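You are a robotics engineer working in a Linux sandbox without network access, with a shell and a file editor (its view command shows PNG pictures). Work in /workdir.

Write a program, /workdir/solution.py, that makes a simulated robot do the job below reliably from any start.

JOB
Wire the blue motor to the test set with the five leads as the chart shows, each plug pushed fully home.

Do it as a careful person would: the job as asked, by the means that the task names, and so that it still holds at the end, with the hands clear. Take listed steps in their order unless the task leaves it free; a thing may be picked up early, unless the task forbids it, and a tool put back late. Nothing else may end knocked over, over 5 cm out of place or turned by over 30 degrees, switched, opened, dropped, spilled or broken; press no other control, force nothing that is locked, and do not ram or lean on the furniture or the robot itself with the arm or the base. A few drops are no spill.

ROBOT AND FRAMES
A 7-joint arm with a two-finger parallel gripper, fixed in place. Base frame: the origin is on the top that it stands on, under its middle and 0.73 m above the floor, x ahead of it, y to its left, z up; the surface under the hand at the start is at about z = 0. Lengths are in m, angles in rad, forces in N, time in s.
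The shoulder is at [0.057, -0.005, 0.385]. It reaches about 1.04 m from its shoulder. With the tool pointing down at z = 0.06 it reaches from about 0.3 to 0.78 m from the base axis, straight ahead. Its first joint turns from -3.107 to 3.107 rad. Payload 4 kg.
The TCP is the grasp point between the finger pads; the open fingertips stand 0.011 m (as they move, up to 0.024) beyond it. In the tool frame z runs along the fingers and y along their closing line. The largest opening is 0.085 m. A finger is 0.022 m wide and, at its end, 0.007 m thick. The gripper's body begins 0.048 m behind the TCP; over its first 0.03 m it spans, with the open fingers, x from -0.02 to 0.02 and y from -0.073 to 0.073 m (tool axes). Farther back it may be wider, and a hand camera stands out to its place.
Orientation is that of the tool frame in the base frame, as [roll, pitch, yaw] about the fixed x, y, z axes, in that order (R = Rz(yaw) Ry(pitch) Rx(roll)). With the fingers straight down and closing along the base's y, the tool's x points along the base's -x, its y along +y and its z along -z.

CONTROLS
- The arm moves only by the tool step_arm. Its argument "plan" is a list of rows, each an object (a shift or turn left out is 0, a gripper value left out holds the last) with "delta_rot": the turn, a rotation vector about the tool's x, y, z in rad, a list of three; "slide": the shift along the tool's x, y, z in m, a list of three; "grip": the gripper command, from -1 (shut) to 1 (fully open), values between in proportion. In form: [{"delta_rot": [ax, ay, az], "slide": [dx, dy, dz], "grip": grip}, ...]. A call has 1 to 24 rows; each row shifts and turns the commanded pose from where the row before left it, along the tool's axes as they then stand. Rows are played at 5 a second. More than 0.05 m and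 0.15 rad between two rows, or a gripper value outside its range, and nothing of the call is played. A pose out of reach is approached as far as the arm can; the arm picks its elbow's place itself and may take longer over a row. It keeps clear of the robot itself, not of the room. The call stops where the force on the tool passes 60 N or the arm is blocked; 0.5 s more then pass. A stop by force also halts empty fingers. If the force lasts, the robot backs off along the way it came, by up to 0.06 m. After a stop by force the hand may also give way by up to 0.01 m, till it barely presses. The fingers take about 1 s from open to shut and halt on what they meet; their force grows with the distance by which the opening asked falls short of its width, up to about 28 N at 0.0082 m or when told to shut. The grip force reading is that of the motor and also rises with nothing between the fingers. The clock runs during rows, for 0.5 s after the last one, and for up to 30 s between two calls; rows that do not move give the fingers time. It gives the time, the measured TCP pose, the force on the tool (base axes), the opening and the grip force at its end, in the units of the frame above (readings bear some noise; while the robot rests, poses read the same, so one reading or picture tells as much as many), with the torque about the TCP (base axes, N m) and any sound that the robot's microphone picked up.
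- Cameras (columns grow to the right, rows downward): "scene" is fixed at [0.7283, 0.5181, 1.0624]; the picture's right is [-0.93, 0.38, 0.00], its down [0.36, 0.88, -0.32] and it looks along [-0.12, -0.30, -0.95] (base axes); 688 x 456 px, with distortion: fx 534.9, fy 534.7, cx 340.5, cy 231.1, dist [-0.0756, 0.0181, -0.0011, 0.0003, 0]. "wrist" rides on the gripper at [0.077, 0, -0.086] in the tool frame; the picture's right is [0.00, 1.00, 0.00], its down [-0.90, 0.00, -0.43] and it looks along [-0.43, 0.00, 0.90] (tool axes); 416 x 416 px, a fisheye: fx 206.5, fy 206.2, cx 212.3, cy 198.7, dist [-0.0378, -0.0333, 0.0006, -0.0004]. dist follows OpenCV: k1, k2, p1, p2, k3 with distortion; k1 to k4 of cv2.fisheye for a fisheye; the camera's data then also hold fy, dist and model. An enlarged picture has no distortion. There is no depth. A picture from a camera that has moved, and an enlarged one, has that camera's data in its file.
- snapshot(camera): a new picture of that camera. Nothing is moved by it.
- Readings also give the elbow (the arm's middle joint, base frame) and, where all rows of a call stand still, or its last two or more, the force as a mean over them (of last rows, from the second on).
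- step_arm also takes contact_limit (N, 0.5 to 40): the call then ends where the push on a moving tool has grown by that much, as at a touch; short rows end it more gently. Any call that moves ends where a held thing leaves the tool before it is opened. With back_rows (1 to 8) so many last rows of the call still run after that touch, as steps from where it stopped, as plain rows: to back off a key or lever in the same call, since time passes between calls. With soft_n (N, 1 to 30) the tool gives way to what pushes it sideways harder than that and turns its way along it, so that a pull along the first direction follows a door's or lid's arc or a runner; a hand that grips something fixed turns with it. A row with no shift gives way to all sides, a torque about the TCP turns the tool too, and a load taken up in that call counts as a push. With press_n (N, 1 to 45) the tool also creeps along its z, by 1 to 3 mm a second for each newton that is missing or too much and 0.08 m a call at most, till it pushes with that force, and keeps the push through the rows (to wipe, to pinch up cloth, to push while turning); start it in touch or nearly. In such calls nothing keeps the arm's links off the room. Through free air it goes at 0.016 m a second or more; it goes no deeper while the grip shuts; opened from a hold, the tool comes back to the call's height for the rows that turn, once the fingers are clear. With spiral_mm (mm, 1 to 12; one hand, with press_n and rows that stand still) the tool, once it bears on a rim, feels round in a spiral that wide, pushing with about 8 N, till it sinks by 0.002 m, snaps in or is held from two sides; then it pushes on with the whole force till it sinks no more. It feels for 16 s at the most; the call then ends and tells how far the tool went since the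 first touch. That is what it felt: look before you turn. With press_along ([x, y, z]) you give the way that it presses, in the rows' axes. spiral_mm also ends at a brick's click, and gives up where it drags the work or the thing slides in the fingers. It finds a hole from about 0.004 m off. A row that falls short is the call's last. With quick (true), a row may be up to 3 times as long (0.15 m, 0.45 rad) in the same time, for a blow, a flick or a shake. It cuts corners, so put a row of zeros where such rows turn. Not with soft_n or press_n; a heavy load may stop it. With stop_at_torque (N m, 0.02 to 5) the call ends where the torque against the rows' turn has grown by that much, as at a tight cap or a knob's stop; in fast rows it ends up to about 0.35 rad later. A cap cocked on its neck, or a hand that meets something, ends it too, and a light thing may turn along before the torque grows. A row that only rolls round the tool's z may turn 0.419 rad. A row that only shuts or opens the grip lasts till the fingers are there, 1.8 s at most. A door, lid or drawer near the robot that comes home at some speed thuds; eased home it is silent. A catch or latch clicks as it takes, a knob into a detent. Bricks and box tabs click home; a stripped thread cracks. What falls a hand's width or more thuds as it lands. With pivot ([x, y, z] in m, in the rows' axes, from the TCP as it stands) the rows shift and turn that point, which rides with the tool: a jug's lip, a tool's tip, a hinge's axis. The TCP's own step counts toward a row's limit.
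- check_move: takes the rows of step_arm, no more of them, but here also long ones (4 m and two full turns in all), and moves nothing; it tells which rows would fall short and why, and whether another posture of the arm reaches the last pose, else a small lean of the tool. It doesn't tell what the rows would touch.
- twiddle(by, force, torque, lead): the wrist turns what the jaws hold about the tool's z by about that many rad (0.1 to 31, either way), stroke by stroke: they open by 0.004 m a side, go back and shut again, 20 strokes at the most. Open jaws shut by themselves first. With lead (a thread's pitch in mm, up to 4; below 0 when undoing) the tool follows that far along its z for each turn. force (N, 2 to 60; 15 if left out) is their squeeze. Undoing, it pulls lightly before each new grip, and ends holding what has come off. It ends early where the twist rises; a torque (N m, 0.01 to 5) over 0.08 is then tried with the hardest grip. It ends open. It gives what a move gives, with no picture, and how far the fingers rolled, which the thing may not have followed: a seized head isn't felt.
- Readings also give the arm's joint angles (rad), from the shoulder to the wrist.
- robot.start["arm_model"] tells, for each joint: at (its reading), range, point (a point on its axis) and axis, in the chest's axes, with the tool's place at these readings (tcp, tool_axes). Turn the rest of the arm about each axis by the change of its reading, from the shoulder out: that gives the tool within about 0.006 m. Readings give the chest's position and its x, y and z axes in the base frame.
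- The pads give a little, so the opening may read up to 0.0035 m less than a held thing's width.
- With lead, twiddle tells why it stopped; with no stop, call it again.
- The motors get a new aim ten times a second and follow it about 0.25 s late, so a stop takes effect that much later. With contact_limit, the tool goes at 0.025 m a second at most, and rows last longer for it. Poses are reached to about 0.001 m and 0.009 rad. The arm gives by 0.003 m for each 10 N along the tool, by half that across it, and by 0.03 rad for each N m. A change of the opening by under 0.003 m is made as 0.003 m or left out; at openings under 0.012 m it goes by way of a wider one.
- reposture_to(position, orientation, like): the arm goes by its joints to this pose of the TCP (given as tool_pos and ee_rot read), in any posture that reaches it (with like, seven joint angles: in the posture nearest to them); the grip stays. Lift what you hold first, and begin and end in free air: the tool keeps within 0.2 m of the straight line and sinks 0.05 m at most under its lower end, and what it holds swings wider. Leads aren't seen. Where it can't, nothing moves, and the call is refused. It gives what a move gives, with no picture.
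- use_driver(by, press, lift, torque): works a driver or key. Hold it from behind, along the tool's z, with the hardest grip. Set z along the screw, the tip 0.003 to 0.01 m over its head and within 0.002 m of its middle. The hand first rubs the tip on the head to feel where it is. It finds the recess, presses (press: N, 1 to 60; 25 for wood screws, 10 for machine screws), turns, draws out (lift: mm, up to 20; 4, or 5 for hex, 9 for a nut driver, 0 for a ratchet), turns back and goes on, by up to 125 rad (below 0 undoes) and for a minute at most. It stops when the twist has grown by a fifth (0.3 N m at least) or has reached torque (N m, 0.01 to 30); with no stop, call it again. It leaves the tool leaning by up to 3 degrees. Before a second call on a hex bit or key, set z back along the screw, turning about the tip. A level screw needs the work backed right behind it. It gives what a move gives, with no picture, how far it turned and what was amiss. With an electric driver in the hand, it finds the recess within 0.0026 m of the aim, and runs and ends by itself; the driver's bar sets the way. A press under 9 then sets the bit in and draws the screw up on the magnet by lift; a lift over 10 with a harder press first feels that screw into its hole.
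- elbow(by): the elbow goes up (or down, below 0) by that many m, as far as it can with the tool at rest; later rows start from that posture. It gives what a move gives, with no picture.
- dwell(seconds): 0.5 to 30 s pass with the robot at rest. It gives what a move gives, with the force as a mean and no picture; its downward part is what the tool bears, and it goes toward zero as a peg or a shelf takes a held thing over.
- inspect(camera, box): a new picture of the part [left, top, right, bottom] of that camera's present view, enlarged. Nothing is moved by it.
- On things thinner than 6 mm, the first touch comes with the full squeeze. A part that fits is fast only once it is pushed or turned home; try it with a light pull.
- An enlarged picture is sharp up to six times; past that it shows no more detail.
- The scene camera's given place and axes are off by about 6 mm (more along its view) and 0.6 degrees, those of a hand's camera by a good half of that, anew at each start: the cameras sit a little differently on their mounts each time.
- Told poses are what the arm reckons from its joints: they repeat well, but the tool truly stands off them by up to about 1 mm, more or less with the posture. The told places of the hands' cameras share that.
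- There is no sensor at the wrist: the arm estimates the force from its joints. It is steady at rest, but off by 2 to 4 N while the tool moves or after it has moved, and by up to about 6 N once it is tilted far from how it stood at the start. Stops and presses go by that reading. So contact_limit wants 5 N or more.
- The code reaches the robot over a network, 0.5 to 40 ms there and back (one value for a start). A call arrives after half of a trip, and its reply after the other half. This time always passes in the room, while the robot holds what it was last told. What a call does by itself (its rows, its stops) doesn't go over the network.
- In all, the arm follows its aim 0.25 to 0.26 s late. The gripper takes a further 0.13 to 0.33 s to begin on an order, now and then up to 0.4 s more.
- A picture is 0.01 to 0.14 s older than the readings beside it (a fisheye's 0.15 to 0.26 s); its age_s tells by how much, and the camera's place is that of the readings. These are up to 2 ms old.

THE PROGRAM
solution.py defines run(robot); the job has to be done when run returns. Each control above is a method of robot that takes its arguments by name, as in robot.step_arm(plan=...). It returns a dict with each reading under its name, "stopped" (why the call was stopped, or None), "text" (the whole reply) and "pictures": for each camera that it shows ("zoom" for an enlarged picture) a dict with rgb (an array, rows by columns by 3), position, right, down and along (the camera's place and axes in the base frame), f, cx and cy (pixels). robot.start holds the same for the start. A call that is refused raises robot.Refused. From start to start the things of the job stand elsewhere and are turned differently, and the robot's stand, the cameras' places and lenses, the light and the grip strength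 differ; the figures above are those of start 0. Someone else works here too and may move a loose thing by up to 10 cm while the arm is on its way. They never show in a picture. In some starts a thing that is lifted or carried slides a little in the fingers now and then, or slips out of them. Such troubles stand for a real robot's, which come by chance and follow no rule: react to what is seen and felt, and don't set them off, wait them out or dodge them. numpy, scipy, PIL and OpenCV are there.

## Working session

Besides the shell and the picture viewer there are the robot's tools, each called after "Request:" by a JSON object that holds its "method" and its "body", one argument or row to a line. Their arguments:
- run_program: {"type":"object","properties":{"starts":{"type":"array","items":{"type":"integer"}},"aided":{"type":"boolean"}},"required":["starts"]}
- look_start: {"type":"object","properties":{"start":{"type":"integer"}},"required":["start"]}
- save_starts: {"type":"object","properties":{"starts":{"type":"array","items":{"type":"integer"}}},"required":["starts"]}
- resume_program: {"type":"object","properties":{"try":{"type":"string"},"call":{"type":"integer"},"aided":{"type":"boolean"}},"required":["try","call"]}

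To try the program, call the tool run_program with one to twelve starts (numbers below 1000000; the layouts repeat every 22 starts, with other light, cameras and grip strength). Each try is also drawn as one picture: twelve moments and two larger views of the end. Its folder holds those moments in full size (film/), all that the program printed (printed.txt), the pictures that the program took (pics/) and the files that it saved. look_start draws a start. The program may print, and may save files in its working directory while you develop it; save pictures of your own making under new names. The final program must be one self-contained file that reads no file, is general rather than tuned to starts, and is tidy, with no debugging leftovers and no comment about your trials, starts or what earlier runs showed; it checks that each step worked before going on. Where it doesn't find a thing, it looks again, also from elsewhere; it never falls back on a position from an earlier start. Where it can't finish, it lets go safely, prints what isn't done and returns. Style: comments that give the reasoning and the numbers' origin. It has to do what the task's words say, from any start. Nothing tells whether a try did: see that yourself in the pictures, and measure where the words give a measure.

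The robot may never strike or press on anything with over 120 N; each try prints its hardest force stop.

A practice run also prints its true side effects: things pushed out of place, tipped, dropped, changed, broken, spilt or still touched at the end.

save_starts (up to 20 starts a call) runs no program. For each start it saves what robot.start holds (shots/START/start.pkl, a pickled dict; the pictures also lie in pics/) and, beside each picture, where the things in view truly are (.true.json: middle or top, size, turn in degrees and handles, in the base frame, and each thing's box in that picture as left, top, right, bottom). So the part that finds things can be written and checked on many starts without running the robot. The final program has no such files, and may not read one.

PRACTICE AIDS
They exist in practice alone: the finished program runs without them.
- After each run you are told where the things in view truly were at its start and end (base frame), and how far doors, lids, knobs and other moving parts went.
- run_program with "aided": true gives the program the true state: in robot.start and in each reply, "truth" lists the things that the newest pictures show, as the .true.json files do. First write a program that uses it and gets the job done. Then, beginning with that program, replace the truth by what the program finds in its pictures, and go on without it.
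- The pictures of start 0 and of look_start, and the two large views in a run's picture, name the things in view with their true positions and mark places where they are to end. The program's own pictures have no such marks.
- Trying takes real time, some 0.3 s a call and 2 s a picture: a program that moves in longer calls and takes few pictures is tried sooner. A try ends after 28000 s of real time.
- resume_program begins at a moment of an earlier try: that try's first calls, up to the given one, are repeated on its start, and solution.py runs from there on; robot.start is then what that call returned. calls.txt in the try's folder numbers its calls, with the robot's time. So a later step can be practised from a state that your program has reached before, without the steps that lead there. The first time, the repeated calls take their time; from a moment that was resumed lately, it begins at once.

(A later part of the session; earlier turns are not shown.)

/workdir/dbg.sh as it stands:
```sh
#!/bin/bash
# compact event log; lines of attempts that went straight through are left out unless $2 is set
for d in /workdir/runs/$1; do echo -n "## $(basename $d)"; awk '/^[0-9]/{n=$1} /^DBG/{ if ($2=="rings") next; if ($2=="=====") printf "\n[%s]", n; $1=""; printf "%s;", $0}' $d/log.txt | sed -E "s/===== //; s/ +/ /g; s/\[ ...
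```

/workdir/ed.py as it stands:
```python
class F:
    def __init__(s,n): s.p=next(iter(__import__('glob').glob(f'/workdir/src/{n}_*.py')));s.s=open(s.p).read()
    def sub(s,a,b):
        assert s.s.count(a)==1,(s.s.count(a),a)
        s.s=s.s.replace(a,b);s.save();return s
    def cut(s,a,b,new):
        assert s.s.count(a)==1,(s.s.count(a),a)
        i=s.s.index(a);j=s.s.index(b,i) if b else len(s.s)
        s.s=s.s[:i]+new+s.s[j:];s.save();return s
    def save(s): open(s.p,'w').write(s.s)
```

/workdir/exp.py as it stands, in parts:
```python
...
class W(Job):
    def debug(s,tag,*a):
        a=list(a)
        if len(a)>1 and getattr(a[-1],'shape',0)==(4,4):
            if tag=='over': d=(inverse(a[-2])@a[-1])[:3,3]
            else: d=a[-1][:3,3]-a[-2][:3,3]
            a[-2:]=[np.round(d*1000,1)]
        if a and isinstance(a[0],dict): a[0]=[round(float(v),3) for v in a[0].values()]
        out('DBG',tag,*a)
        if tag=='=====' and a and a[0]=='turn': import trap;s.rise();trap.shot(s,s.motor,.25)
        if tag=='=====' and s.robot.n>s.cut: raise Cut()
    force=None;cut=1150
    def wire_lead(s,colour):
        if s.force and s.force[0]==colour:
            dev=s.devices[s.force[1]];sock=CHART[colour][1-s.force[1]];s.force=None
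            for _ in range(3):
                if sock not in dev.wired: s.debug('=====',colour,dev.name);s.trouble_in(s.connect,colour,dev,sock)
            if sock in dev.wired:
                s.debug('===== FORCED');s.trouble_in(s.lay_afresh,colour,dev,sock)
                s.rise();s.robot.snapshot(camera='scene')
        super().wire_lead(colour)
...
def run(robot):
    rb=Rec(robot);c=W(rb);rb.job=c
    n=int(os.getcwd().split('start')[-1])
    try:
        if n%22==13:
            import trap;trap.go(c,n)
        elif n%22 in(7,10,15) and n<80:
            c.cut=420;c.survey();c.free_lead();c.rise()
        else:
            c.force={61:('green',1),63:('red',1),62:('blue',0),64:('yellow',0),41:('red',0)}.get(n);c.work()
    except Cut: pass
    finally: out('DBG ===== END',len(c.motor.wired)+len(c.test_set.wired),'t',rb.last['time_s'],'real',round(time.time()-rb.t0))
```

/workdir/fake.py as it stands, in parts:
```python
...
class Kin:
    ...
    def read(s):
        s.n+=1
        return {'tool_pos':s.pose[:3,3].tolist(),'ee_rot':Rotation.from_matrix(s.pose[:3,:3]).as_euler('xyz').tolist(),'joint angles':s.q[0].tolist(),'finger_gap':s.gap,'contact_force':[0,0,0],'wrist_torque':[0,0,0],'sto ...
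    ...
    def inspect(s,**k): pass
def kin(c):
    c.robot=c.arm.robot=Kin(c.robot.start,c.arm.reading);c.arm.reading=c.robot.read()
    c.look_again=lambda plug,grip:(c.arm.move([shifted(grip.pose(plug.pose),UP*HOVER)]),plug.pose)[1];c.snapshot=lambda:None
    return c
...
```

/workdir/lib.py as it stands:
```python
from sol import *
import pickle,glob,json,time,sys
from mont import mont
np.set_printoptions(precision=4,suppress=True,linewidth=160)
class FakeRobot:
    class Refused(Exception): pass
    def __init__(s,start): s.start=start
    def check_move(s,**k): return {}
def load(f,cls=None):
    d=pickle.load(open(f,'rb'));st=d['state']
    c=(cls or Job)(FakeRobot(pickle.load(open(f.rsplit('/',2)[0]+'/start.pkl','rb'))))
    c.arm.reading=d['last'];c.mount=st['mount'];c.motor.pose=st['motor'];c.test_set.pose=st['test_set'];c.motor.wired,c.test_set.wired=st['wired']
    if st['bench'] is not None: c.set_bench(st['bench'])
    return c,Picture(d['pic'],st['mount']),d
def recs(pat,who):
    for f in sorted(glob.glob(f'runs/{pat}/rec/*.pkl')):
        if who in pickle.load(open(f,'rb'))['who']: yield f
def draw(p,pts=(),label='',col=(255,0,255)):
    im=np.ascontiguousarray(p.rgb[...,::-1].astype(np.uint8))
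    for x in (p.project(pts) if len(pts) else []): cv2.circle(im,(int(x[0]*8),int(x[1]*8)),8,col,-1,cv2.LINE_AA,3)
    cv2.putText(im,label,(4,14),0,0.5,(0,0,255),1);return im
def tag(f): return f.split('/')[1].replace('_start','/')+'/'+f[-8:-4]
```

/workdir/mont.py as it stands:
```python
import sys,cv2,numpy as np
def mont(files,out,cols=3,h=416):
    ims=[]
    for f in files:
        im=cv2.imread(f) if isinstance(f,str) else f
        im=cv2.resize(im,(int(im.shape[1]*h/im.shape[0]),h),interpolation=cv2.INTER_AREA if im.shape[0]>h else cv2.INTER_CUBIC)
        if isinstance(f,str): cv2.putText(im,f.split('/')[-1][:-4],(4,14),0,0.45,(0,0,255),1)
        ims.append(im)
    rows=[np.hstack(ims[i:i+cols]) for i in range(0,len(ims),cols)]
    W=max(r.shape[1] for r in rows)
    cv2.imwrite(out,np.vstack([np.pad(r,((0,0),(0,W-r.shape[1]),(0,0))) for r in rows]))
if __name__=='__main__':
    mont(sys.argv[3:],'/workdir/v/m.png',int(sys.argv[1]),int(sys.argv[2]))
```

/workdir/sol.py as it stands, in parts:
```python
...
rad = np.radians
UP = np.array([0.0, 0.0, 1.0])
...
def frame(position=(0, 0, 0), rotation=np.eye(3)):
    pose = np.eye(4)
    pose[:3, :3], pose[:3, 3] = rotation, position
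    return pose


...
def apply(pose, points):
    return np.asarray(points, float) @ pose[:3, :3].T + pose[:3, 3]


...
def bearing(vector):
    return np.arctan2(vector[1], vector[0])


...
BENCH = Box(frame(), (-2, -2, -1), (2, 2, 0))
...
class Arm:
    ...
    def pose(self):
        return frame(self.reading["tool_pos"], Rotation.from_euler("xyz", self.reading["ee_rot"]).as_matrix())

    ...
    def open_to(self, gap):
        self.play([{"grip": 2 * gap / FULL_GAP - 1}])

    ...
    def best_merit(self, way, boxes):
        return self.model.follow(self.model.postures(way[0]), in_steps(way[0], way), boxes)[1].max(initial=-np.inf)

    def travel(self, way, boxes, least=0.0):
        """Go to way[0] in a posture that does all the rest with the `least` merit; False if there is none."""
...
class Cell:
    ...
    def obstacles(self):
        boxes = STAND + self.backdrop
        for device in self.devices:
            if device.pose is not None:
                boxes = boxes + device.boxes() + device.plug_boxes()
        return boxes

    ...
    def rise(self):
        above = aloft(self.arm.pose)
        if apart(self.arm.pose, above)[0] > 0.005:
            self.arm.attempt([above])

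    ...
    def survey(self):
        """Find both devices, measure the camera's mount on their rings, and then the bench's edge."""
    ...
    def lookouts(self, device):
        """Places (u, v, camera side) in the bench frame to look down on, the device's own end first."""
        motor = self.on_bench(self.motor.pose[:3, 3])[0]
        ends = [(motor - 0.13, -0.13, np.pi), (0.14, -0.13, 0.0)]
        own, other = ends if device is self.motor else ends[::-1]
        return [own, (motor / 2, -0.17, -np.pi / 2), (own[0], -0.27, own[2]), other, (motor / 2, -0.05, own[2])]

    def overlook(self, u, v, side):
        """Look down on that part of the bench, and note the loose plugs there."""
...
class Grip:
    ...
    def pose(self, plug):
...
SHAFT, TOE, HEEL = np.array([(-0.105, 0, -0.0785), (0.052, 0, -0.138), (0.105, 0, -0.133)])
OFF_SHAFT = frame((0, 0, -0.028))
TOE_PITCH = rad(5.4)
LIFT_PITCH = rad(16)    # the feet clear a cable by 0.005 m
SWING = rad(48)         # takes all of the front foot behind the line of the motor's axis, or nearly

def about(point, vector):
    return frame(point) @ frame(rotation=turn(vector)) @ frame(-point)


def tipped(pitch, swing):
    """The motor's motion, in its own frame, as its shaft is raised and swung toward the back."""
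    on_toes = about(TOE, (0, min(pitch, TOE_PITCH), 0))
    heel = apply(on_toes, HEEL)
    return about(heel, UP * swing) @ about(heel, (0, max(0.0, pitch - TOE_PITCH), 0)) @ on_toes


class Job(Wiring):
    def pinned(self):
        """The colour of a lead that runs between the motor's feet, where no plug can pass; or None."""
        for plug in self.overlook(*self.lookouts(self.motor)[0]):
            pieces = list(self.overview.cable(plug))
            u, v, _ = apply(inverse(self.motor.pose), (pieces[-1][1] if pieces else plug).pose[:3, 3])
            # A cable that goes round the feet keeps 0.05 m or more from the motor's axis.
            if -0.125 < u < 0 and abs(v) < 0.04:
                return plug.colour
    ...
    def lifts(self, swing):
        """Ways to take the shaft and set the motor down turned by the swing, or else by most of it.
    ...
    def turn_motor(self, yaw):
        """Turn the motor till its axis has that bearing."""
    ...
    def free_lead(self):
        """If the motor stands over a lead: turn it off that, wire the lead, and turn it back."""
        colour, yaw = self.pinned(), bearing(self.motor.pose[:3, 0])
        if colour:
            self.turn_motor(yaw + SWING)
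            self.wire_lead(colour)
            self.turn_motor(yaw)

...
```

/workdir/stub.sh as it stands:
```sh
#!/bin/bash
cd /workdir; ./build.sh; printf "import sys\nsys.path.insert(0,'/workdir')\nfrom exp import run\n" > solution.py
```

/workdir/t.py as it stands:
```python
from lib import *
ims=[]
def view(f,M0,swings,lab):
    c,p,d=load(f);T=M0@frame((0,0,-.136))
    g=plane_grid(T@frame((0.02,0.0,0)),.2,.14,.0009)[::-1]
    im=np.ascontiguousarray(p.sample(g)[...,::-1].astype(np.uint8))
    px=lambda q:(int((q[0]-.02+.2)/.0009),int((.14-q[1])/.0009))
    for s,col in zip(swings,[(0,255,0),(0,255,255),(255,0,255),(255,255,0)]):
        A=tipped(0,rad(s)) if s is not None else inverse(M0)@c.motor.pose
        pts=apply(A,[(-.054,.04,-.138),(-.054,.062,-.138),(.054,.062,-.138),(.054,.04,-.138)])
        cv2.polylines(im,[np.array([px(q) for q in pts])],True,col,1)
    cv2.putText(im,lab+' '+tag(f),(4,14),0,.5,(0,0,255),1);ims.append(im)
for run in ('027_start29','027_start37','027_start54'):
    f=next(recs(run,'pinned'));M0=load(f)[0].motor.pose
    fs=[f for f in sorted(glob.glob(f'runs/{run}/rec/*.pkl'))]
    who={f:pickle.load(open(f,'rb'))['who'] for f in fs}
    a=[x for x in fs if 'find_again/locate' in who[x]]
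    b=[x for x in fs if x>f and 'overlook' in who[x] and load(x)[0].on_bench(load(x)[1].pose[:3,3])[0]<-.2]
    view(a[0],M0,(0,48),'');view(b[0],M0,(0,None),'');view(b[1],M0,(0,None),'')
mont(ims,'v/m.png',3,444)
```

View /workdir/v/m.png

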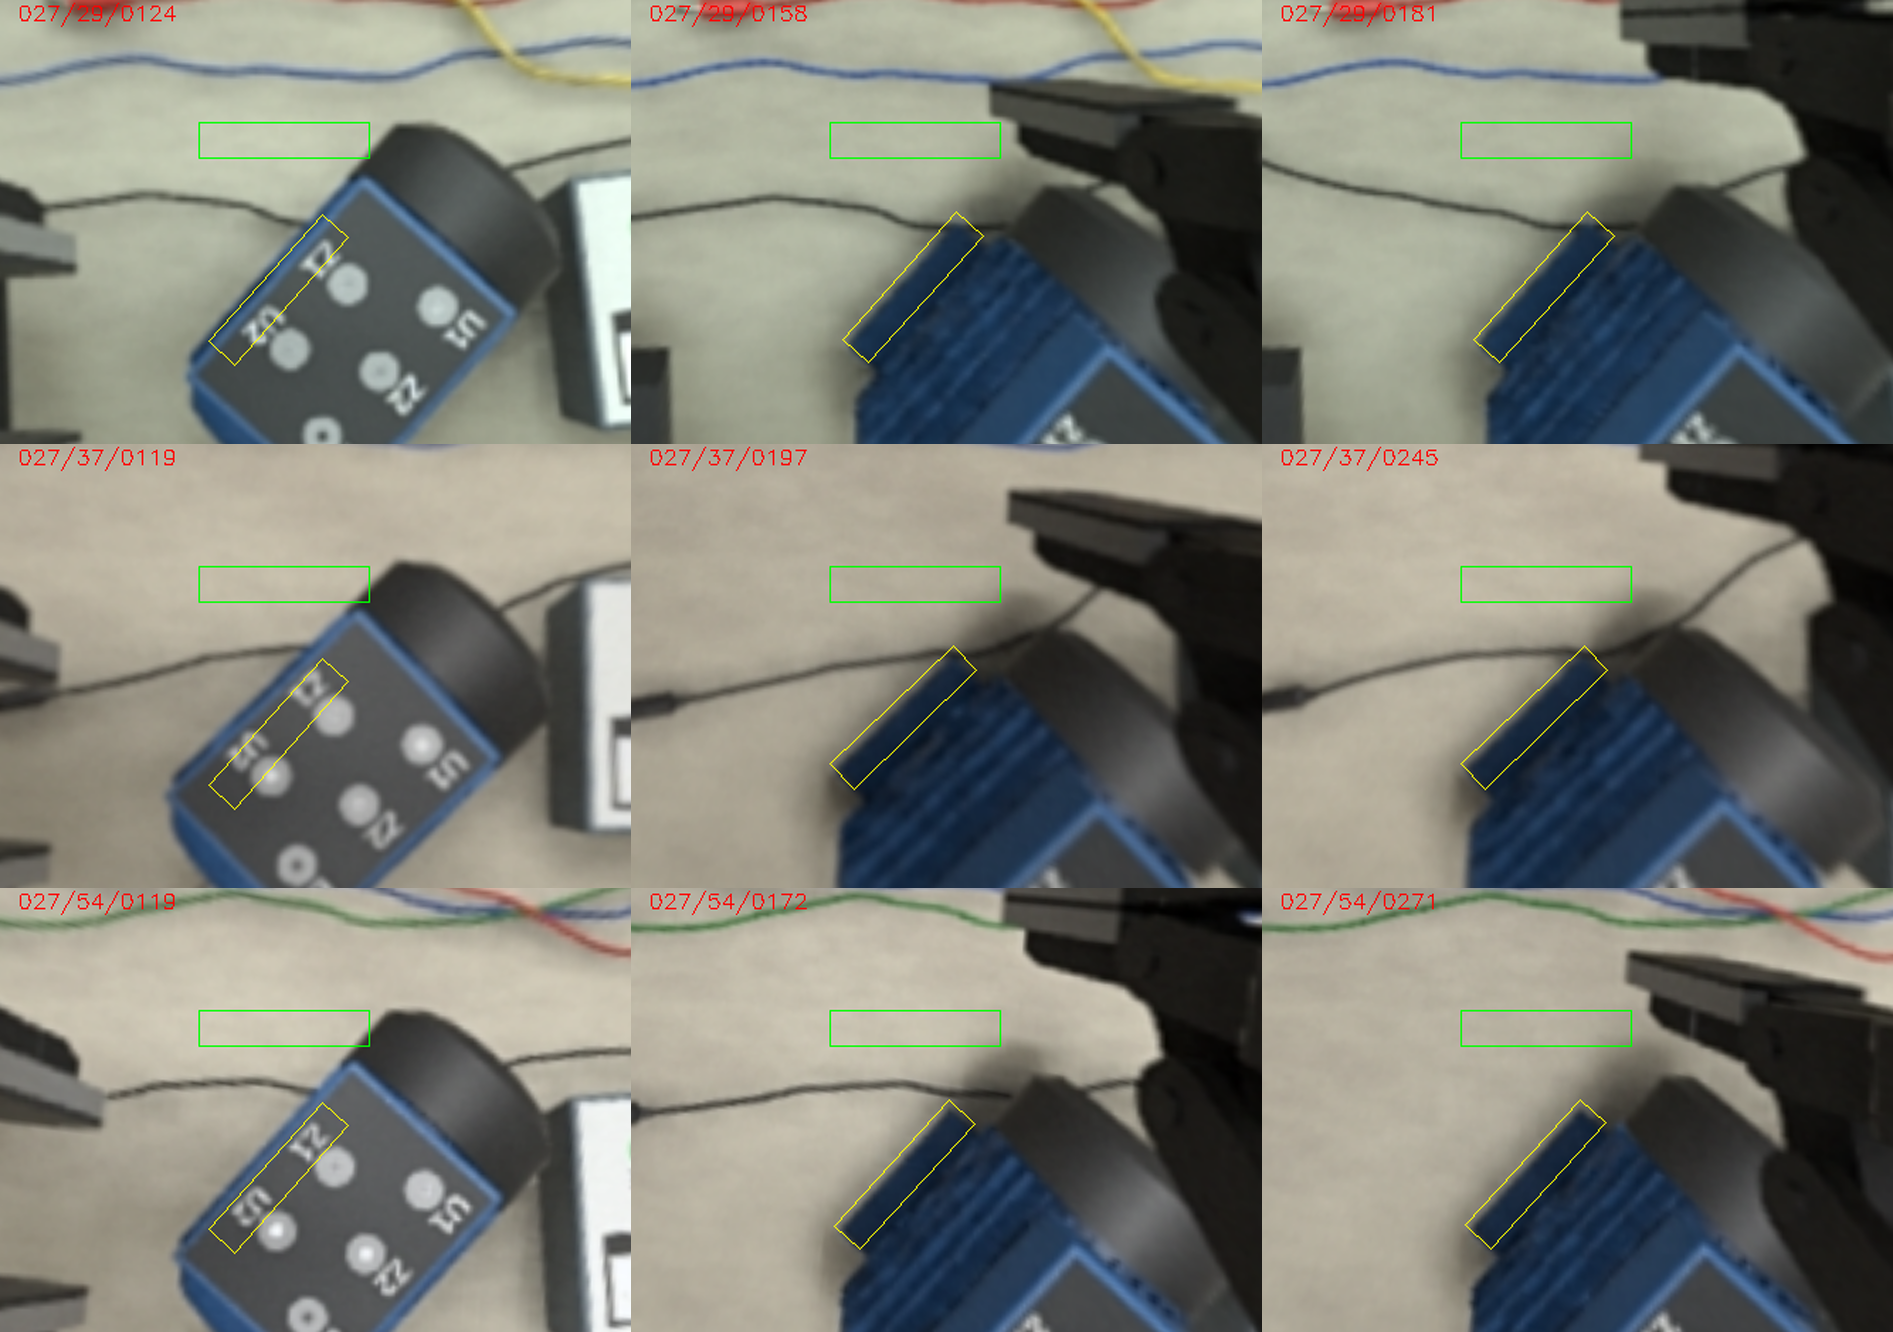

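```bash
cd /workdir && python - <<'E'
s=open('t.py').read()
s=s[:s.index("for run in")]+'''
for run in ('025_start29','026_start29','027_start29','025_start37','027_start37'):
    f=next(recs(run,'pinned'));M0=load(f)[0].motor.pose
    fs=[f for f in sorted(glob.glob(f'runs/{run}/rec/*.pkl'))]
    who={f:pickle.load(open(f,'rb'))['who'] for f in fs}
    a=[x for x in fs if 'find_again/locate' in who[x]]
    for x in a[:1+(run=='026_start29')]: view(x,M0,(0,48),'')
mont(ims,'v/m.png',3,444)
'''
open('t.py','w').write(s)
E
python t.py
```

```text
(no output)
```

View /workdir/v/m.png

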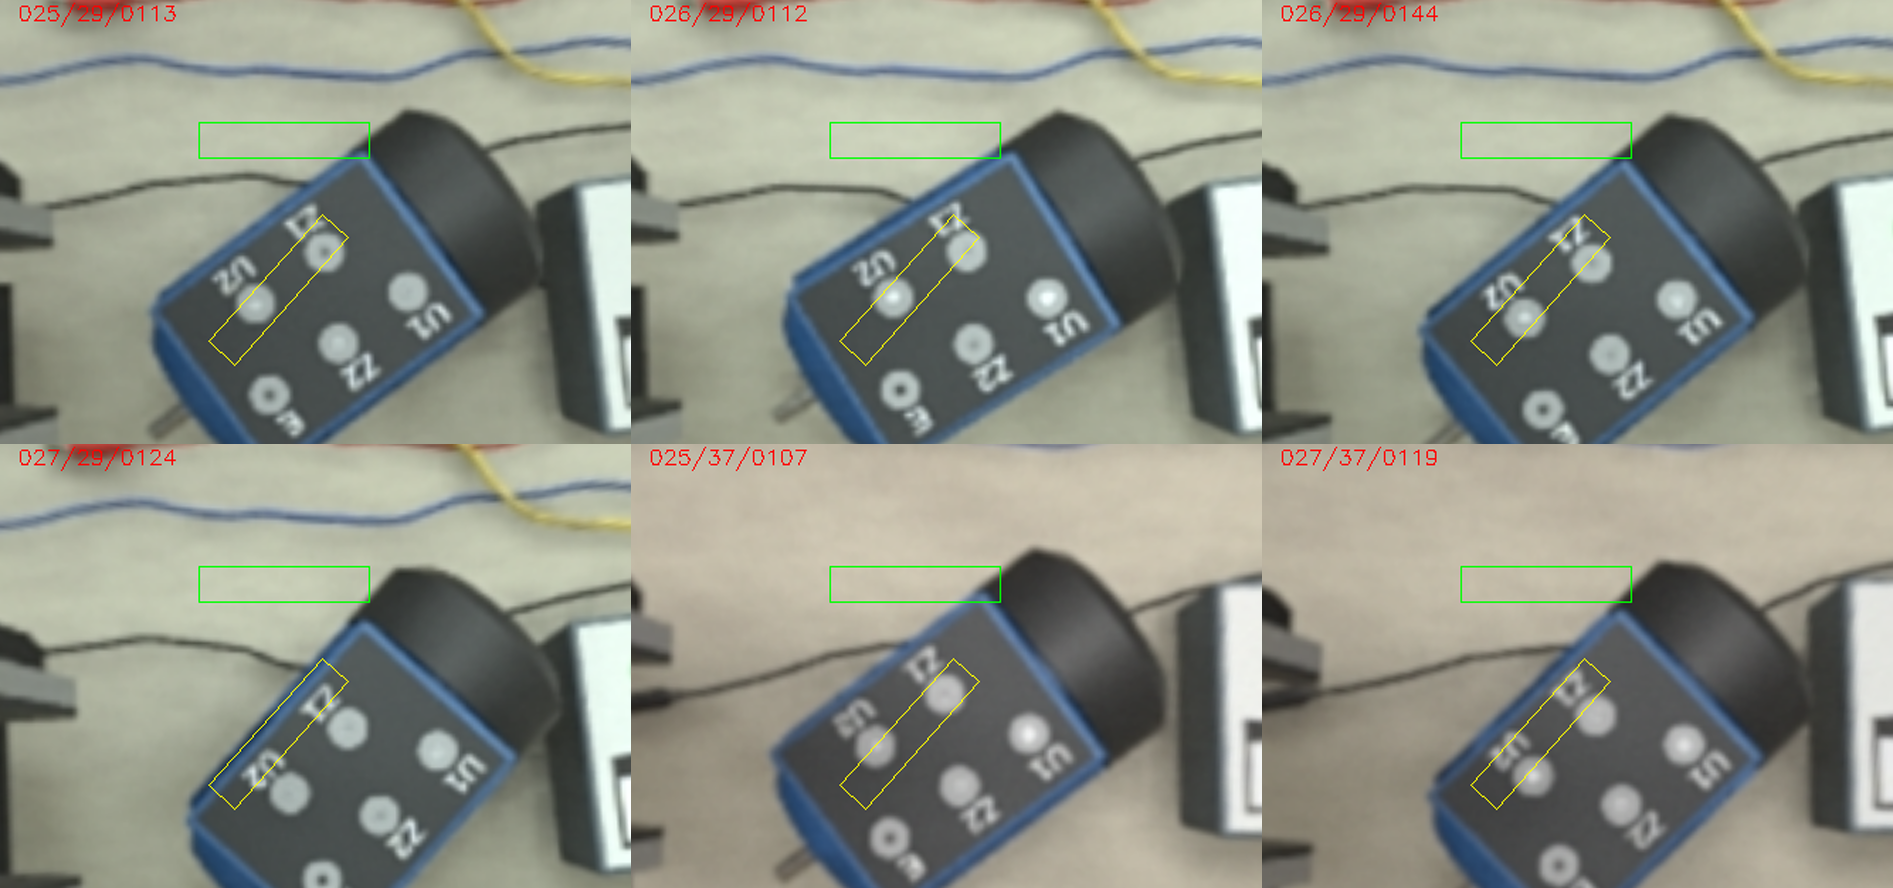

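```bash
cd /workdir && python - <<'E'
from ed import F
f=F('f')
f.cut("def tipped(","class Job",'''def tipped(pitch, swing):
    """The motor's motion, in its own frame, as its shaft is raised and swung toward the back."""
    on_toes = about(TOE, (0, min(pitch, TOE_PITCH), 0))
    heel, more = apply(on_toes, HEEL), max(0.0, pitch - TOE_PITCH)
    # On its rim it can roll; rolled back till the far foot touches, the near one is twice as high.
    rolled = frame((0, (HEEL - SHAFT)[2] * more * ROLL[0], 0)) @ about(SHAFT, (more * ROLL[0], 0, 0))
    return about(heel, UP * swing) @ about(heel, (0, more, 0)) @ on_toes @ rolled


''')
f.sub("TOE_PITCH = rad(5.4)\n","TOE_PITCH = rad(5.4)\nROLL = [1.0]\n")
s=open('exp.py').read()
s=s.replace("""        if tag=='=====' and s.robot.n>s.cut""","""        if tag=='stage' and s.watch:
            s.k+=1
            if s.k in (1,5,6,7,9): s.robot.inspect(camera='wrist',box=[90,40,340,290])
        if tag=='=====' and s.robot.n>s.cut""").replace("force=None;cut=1150","force=None;cut=1150;watch=False;k=0")
s=s.replace("c.cut=420;c.survey();c.free_lead();c.rise()","c.watch=True;ROLL[0]=float(n!=51);c.survey();c.pinned();y=bearing(c.motor.pose[:3,0]);c.turn_motor(y+SWING);c.overlook(*c.lookouts(c.motor)[0])")
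open('exp.py','w').write(s)
E
./stub.sh; cat > t2.py <<'E'
from fake import *
for run in ('026_start29','026_start54','026_start37'):
    f=next(recs(run,'pinned'));c,p,d=load(f);kin(c);c.arm.open_to(.028);sw=SWING
    for _ in (1,-1):
      for way,t in c.lifts(sw):
        ok=c.arm.travel(way,c.obstacles()+[BENCH])
        if ok: break
      print(run,round(np.degrees(t)),round(c.arm.best_merit(way,c.obstacles()+[BENCH]),2),ok)
      c.motor.pose=c.motor.pose@tipped(0,t);sw=-t
print(apply(tipped(LIFT_PITCH,0),[(.054,.062,-.138),(.054,-.062,-.138)])+(0,0,.138))
E
python t2.py
```

```text
026_start29 48 0.51 True
026_start29 -48 0.51 True
026_start54 48 0.32 True
026_start54 -48 0.33 True
026_start37 43 0.22 True
026_start37 -43 0.21 True
[[ 0.0583  0.0618  0.0212]
 [ 0.052  -0.0601 -0.0007]]
```

Request:
{"method": "run_program", "body": {
  "starts": [29,51,54,37],
  "aided": true
}}

```text
start 29: the program ran to its end; ended at 192 s after 146 calls; force stops 0; side effects: none; picture: runs/028_start29/film.png
truly, at the start (base frame, m): red test lead middle [0.451, 0.414, 0.002]; red plug middle [0.757, 0.432, 0.006], turned 85.0 degrees; red plug middle [0.145, 0.396, 0.006], turned 67.0 degrees; black test lead middle [0.365, 0.294, 0.002]; black plug middle [0.673, 0.325, 0.006], turned 67.0 degrees; yellow test lead middle [0.486, 0.382, 0.005]; yellow plug middle [0.783, 0.37, 0.006], turned 85.0 degrees; yellow plug middle [0.203, 0.464, 0.006], turned -108.0 degrees; blue test lead middle [0.315, 0.355, 0.002]; blue plug middle [0.624, 0.361, 0.006], turned 51.0 degrees; blue plug middle [0.005, 0.348, 0.006], turned 77.0 degrees; green test lead middle [0.343, 0.432, 0.002]; green plug middle [0.652, 0.449, 0.006], turned 77.0 degrees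; green plug middle [0.035, 0.414, 0.006], turned 84.0 degrees; wiring chart middle [0.686, -0.011, 0.133], turned -176.0 degrees; motor test set middle [0.55, 0.208, 0.035], turned -174.0 degrees
truly, at the end (base frame, m): red test lead middle [0.451, 0.414, 0.002]; red plug middle [0.757, 0.432, 0.006], turned 85.0 degrees; red plug middle [0.145, 0.396, 0.006], turned 67.0 degrees; black test lead middle [0.365, 0.294, 0.002]; black plug middle [0.673, 0.325, 0.006], turned 67.0 degrees; black plug middle [0.057, 0.262, 0.006], turned 76.0 degrees; yellow test lead middle [0.486, 0.382, 0.005]; yellow plug middle [0.783, 0.37, 0.006], turned 85.0 degrees; yellow plug middle [0.203, 0.464, 0.006], turned -108.0 degrees; blue test lead middle [0.315, 0.355, 0.002]; blue plug middle [0.624, 0.361, 0.006], turned 51.0 degrees; blue plug middle [0.005, 0.348, 0.006], turned 77.0 degrees; green test lead middle [0.343, 0.432, 0.002]; green plug middle [0.652, 0.449, 0.006], turned 77.0 degrees; green plug middle [0.035, 0.414, 0.006], turned 84.0 degrees; blue motor middle [0.303, 0.178, 0.069], turned -132.0 degrees

start 51: the program ran to its end; ended at 183 s after 144 calls; force stops 0; side effects: none; picture: runs/028_start51/film.png
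truly, at the start (base frame, m): red test lead middle [0.451, 0.414, 0.002]; red plug middle [0.757, 0.432, 0.006], turned 85.0 degrees; red plug middle [0.145, 0.396, 0.006], turned 67.0 degrees; black test lead middle [0.365, 0.294, 0.002]; black plug middle [0.673, 0.325, 0.006], turned 67.0 degrees; black plug middle [0.057, 0.262, 0.006], turned 76.0 degrees; yellow test lead middle [0.486, 0.382, 0.005]; yellow plug middle [0.783, 0.37, 0.006], turned 85.0 degrees; yellow plug middle [0.203, 0.464, 0.006], turned -108.0 degrees; blue test lead middle [0.315, 0.355, 0.002]; blue plug middle [0.624, 0.361, 0.006], turned 51.0 degrees; blue plug middle [0.005, 0.348, 0.006], turned 77.0 degrees; green test lead middle [0.343, 0.432, 0.002]; green plug middle [0.652, 0.449, 0.006], turned 77.0 degrees; green plug middle [0.035, 0.414, 0.006], turned 84.0 degrees; wiring chart middle [0.686, -0.011, 0.133], turned -176.0 degrees
truly, at the end (base frame, m): red test lead middle [0.451, 0.414, 0.002]; red plug middle [0.757, 0.432, 0.006], turned 85.0 degrees; red plug middle [0.145, 0.396, 0.006], turned 67.0 degrees; black test lead middle [0.359, 0.284, 0.004]; black plug middle [0.664, 0.324, 0.006], turned -79.0 degrees; black plug middle [0.054, 0.261, 0.006], turned 96.0 degrees; yellow test lead middle [0.486, 0.382, 0.005]; yellow plug middle [0.783, 0.37, 0.006], turned 85.0 degrees; yellow plug middle [0.203, 0.464, 0.006], turned -108.0 degrees; blue test lead middle [0.315, 0.355, 0.002]; blue plug middle [0.624, 0.361, 0.006], turned 51.0 degrees; blue plug middle [0.005, 0.348, 0.006], turned 77.0 degrees; green test lead middle [0.343, 0.432, 0.002]; green plug middle [0.652, 0.449, 0.006], turned 77.0 degrees; green plug middle [0.035, 0.414, 0.006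], turned 84.0 degrees; blue motor middle [0.303, 0.179, 0.07], turned -134.0 degrees

start 54: the program ran to its end; ended at 162 s after 141 calls; force stops 0; side effects: none; picture: runs/028_start54/film.png
truly, at the start (base frame, m): red test lead middle [0.62, 0.329, 0.004]; red plug middle [0.927, 0.304, 0.006], turned 81.0 degrees; red plug middle [0.315, 0.371, 0.006], turned 69.0 degrees; black test lead middle [0.481, 0.227, 0.002]; black plug middle [0.786, 0.277, 0.006], turned 70.0 degrees; black plug middle [0.175, 0.176, 0.006], turned 80.0 degrees; yellow test lead middle [0.491, 0.432, 0.002]; yellow plug middle [0.801, 0.436, 0.006], turned 63.0 degrees; yellow plug middle [0.182, 0.428, 0.006], turned 58.0 degrees; blue test lead middle [0.552, 0.35, 0.002]; blue plug middle [0.858, 0.371, 0.006], turned -87.0 degrees; blue plug middle [0.244, 0.338, 0.006], turned 66.0 degrees; green test lead middle [0.451, 0.333, 0.004]; green plug middle [0.754, 0.386, 0.007], turned -169.0 degrees; green plug middle [0.146, 0.29, 0.006], turned 96.0 degrees; blue motor middle [0.376, 0.194, 0.069], turned -175.0 degrees
truly, at the end (base frame, m): red test lead middle [0.62, 0.329, 0.004]; red plug middle [0.927, 0.304, 0.006], turned 81.0 degrees; red plug middle [0.315, 0.371, 0.006], turned 69.0 degrees; black test lead middle [0.481, 0.227, 0.002]; black plug middle [0.786, 0.277, 0.006], turned 70.0 degrees; black plug middle [0.175, 0.176, 0.006], turned 77.0 degrees; yellow test lead middle [0.491, 0.432, 0.002]; yellow plug middle [0.801, 0.436, 0.006], turned 63.0 degrees; yellow plug middle [0.182, 0.428, 0.006], turned 58.0 degrees; blue test lead middle [0.552, 0.35, 0.002]; blue plug middle [0.858, 0.371, 0.006], turned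 -87.0 degrees; blue plug middle [0.244, 0.338, 0.006], turned 66.0 degrees; green test lead middle [0.451, 0.333, 0.004]; green plug middle [0.754, 0.386, 0.007], turned -169.0 degrees; green plug middle [0.146, 0.29, 0.006], turned 96.0 degrees; blue motor middle [0.422, 0.122, 0.069], turned -126.0 degrees

start 37: the program ran to its end; ended at 160 s after 141 calls; force stops 0; side effects: none; picture: runs/028_start37/film.png
truly, at the start (base frame, m): red test lead middle [0.605, 0.305, 0.002]; red plug middle [0.914, 0.29, 0.006], turned 55.0 degrees; red plug middle [0.295, 0.32, 0.006], turned 44.0 degrees; black test lead middle [0.512, 0.173, 0.002]; black plug middle [0.813, 0.231, 0.006], turned 92.0 degrees; black plug middle [0.212, 0.106, 0.006], turned 102.0 degrees; yellow test lead middle [0.498, 0.389, 0.002]; yellow plug middle [0.808, 0.39, 0.006], turned 63.0 degrees; yellow plug middle [0.189, 0.388, 0.006], turned 58.0 degrees; blue test lead middle [0.448, 0.287, 0.002]; blue plug middle [0.755, 0.262, 0.006], turned -30.0 degrees; blue plug middle [0.139, 0.288, 0.006], turned 78.0 degrees; green test lead middle [0.489, 0.344, 0.002]; green plug middle [0.798, 0.344, 0.006], turned 77.0 degrees; green plug middle [0.179, 0.343, 0.006], turned 78.0 degrees; blue motor middle [0.384, 0.135, 0.069], turned -178.0 degrees
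truly, at the end (base frame, m): red test lead middle [0.605, 0.305, 0.002]; red plug middle [0.914, 0.29, 0.006], turned 55.0 degrees; red plug middle [0.295, 0.32, 0.006], turned 44.0 degrees; black test lead middle [0.512, 0.173, 0.003]; black plug middle [0.814, 0.231, 0.006], turned -78.0 degrees; black plug middle [0.212, 0.106, 0.006], turned -78.0 degrees; yellow test lead middle [0.498, 0.389, 0.002]; yellow plug middle [0.808, 0.39, 0.006], turned 63.0 degrees; yellow plug middle [0.189, 0.388, 0.006], turned 58.0 degrees; blue test lead middle [0.448, 0.287, 0.002]; blue plug middle [0.755, 0.262, 0.006], turned -30.0 degrees; blue plug middle [0.139, 0.288, 0.006], turned 78.0 degrees; green test lead middle [0.489, 0.344, 0.002]; green plug middle [0.798, 0.344, 0.006], turned 77.0 degrees; green plug middle [0.179, 0.343, 0.006], turned 78.0 degrees; blue motor middle [0.416, 0.065, 0.07], turned -134.0 degrees
```

```bash
cd /workdir && ./dbg.sh '028_*' all | sed 's/ stage//g'; cat > t2.py <<'E'
from lib import *
ims=[]
for run in ('028_start29','028_start51','028_start37'):
    for f in recs(run,'swing_motor'):
        c,p,d=load(f)
        if d['who'].endswith('swing_motor'): ims.append(draw(p,label=tag(f)))
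    ims.append(draw(load(list(recs(run,'overlook'))[-1])[1])[60:330,40:310].copy())
mont(ims,'v/m.png',6,300)
E
python t2.py
```

```text
## 028_start29
[90] turn 48.0 [.2662 .2567 .1378]; lift 48.0 56.0; [-3 -2 -4] [-7 -8 0] .0108; [-2 -2 -3] [-11 -11 -8] .0108; [-1 4 -3] [-11 -2 -19] .0112; [2 1 1] [-11 -1 -17] .0108; [1 0 0] [-9 -1 -16] .0108; [0 1 1] [-10 -3 -15] .0108; [0 0 1] [-12 -5 -14] .0108; [-3 -1 0] [-20 -9 -15] .0108; [3 0 0] [-12 -10 -14] .0103; [2 0 1] [-6 -3 -14] .0108; [1 0 -1] [-2 -4 -11] .0108; [3 2 7] [6 2 2] .0103; [3 1 7] [11 8 19] .0103; set down [11.3,8.4,18.7] .0103;
[135] turn -1.0 [.3021 .1788 .1377];
[146] END 0 t 192.2 real 106;## 028_start37
[85] turn 48.0 [.3836 .1358 .1377]; lift 43.0 55.0; [-2 -2 -4] [-5 -7 -4] .0108; [-3 -1 -4] [-11 -10 -12] .0113; [-1 3 -3] [-13 -6 -17] .0113; [1 1 1] [-12 -2 -18] .0108; [1 0 0] [-10 -2 -17] .0108; [0 -1 0] [-10 -5 -18] .0108; [0 -1 0] [-9 -8 -19] .0108; [1 -1 0] [-8 -11 -17] .0103; [0 0 0] [-8 -11 -19] .0103; [1 0 3] [-5 -11 -10] .0103; [0 0 0] [-5 -11 -9] .0108; [2 2 6] [-2 -6 7] .0103; [2 2 6] [-1 -2 21] .0103; set down [-1.1,-2.3,21.2] .0103;
[130] turn 4.0 [.4156 .0654 .1386];
[141] END 0 t 159.8 real 100;## 028_start51
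[88] turn 48.0 [.2675 .2567 .138 ]; lift 48.0 56.0; [-3 -1 -4] [-2 -4 0] .0103; [-2 -1 -2] [-9 -6 -8] .0108; [-2 4 -3] [-14 1 -17] .0112; [0 2 0] [-14 4 -13] .0108; [0 0 0] [-11 6 -14] .0103; [1 1 -2] [-10 4 -16] .0103; [0 2 -4] [-6 1 -15] .0108; [-5 5 -6] [0 0 -18] .0112; [-6 2 -13] [0 -3 -19] .0117 stopped in row 4: the arm was blocked; [1 4 3] [-2 4 -15] .0108; [0 2 2] [0 6 -13] .0108; [1 2 5] [3 12 0] .0103; [1 2 5] [4 15 9] .0103; set down [3.7,15.3,8.7] .0103;
[133] turn .0 [.3033 .1785 .1382];
[144] END 0 t 183.4 real 107;## 028_start54
[85] turn 48.0 [.3769 .1943 .1377]; lift 48.0 56.0; [-3 -2 -4] [-6 -7 0] .0108; [-4 -2 -4] [-12 -10 -9] .0112; [-1 4 -4] [-13 -1 -19] .0112; [2 1 1] [-12 -2 -21] .0108; [1 1 0] [-9 -2 -20] .0108; [0 0 1] [-12 0 -17] .0104; [-1 -2 0] [-13 -4 -13] .0108; [-7 -4 -1] [-26 -9 -14] .0108; [5 -2 2] [-14 -15 -11] .0104; [2 2 1] [-7 -6 -11] .0104; [2 2 0] [-4 -4 -11] .0108; [3 4 6] [1 3 3] .0104; [3 4 6] [4 10 18] .0104; set down [4.5,9.8,18.0] .0104;
[130] turn -1.0 [.4219 .1226 .1378];
[141] END 0 t 161.7 real 99;
```

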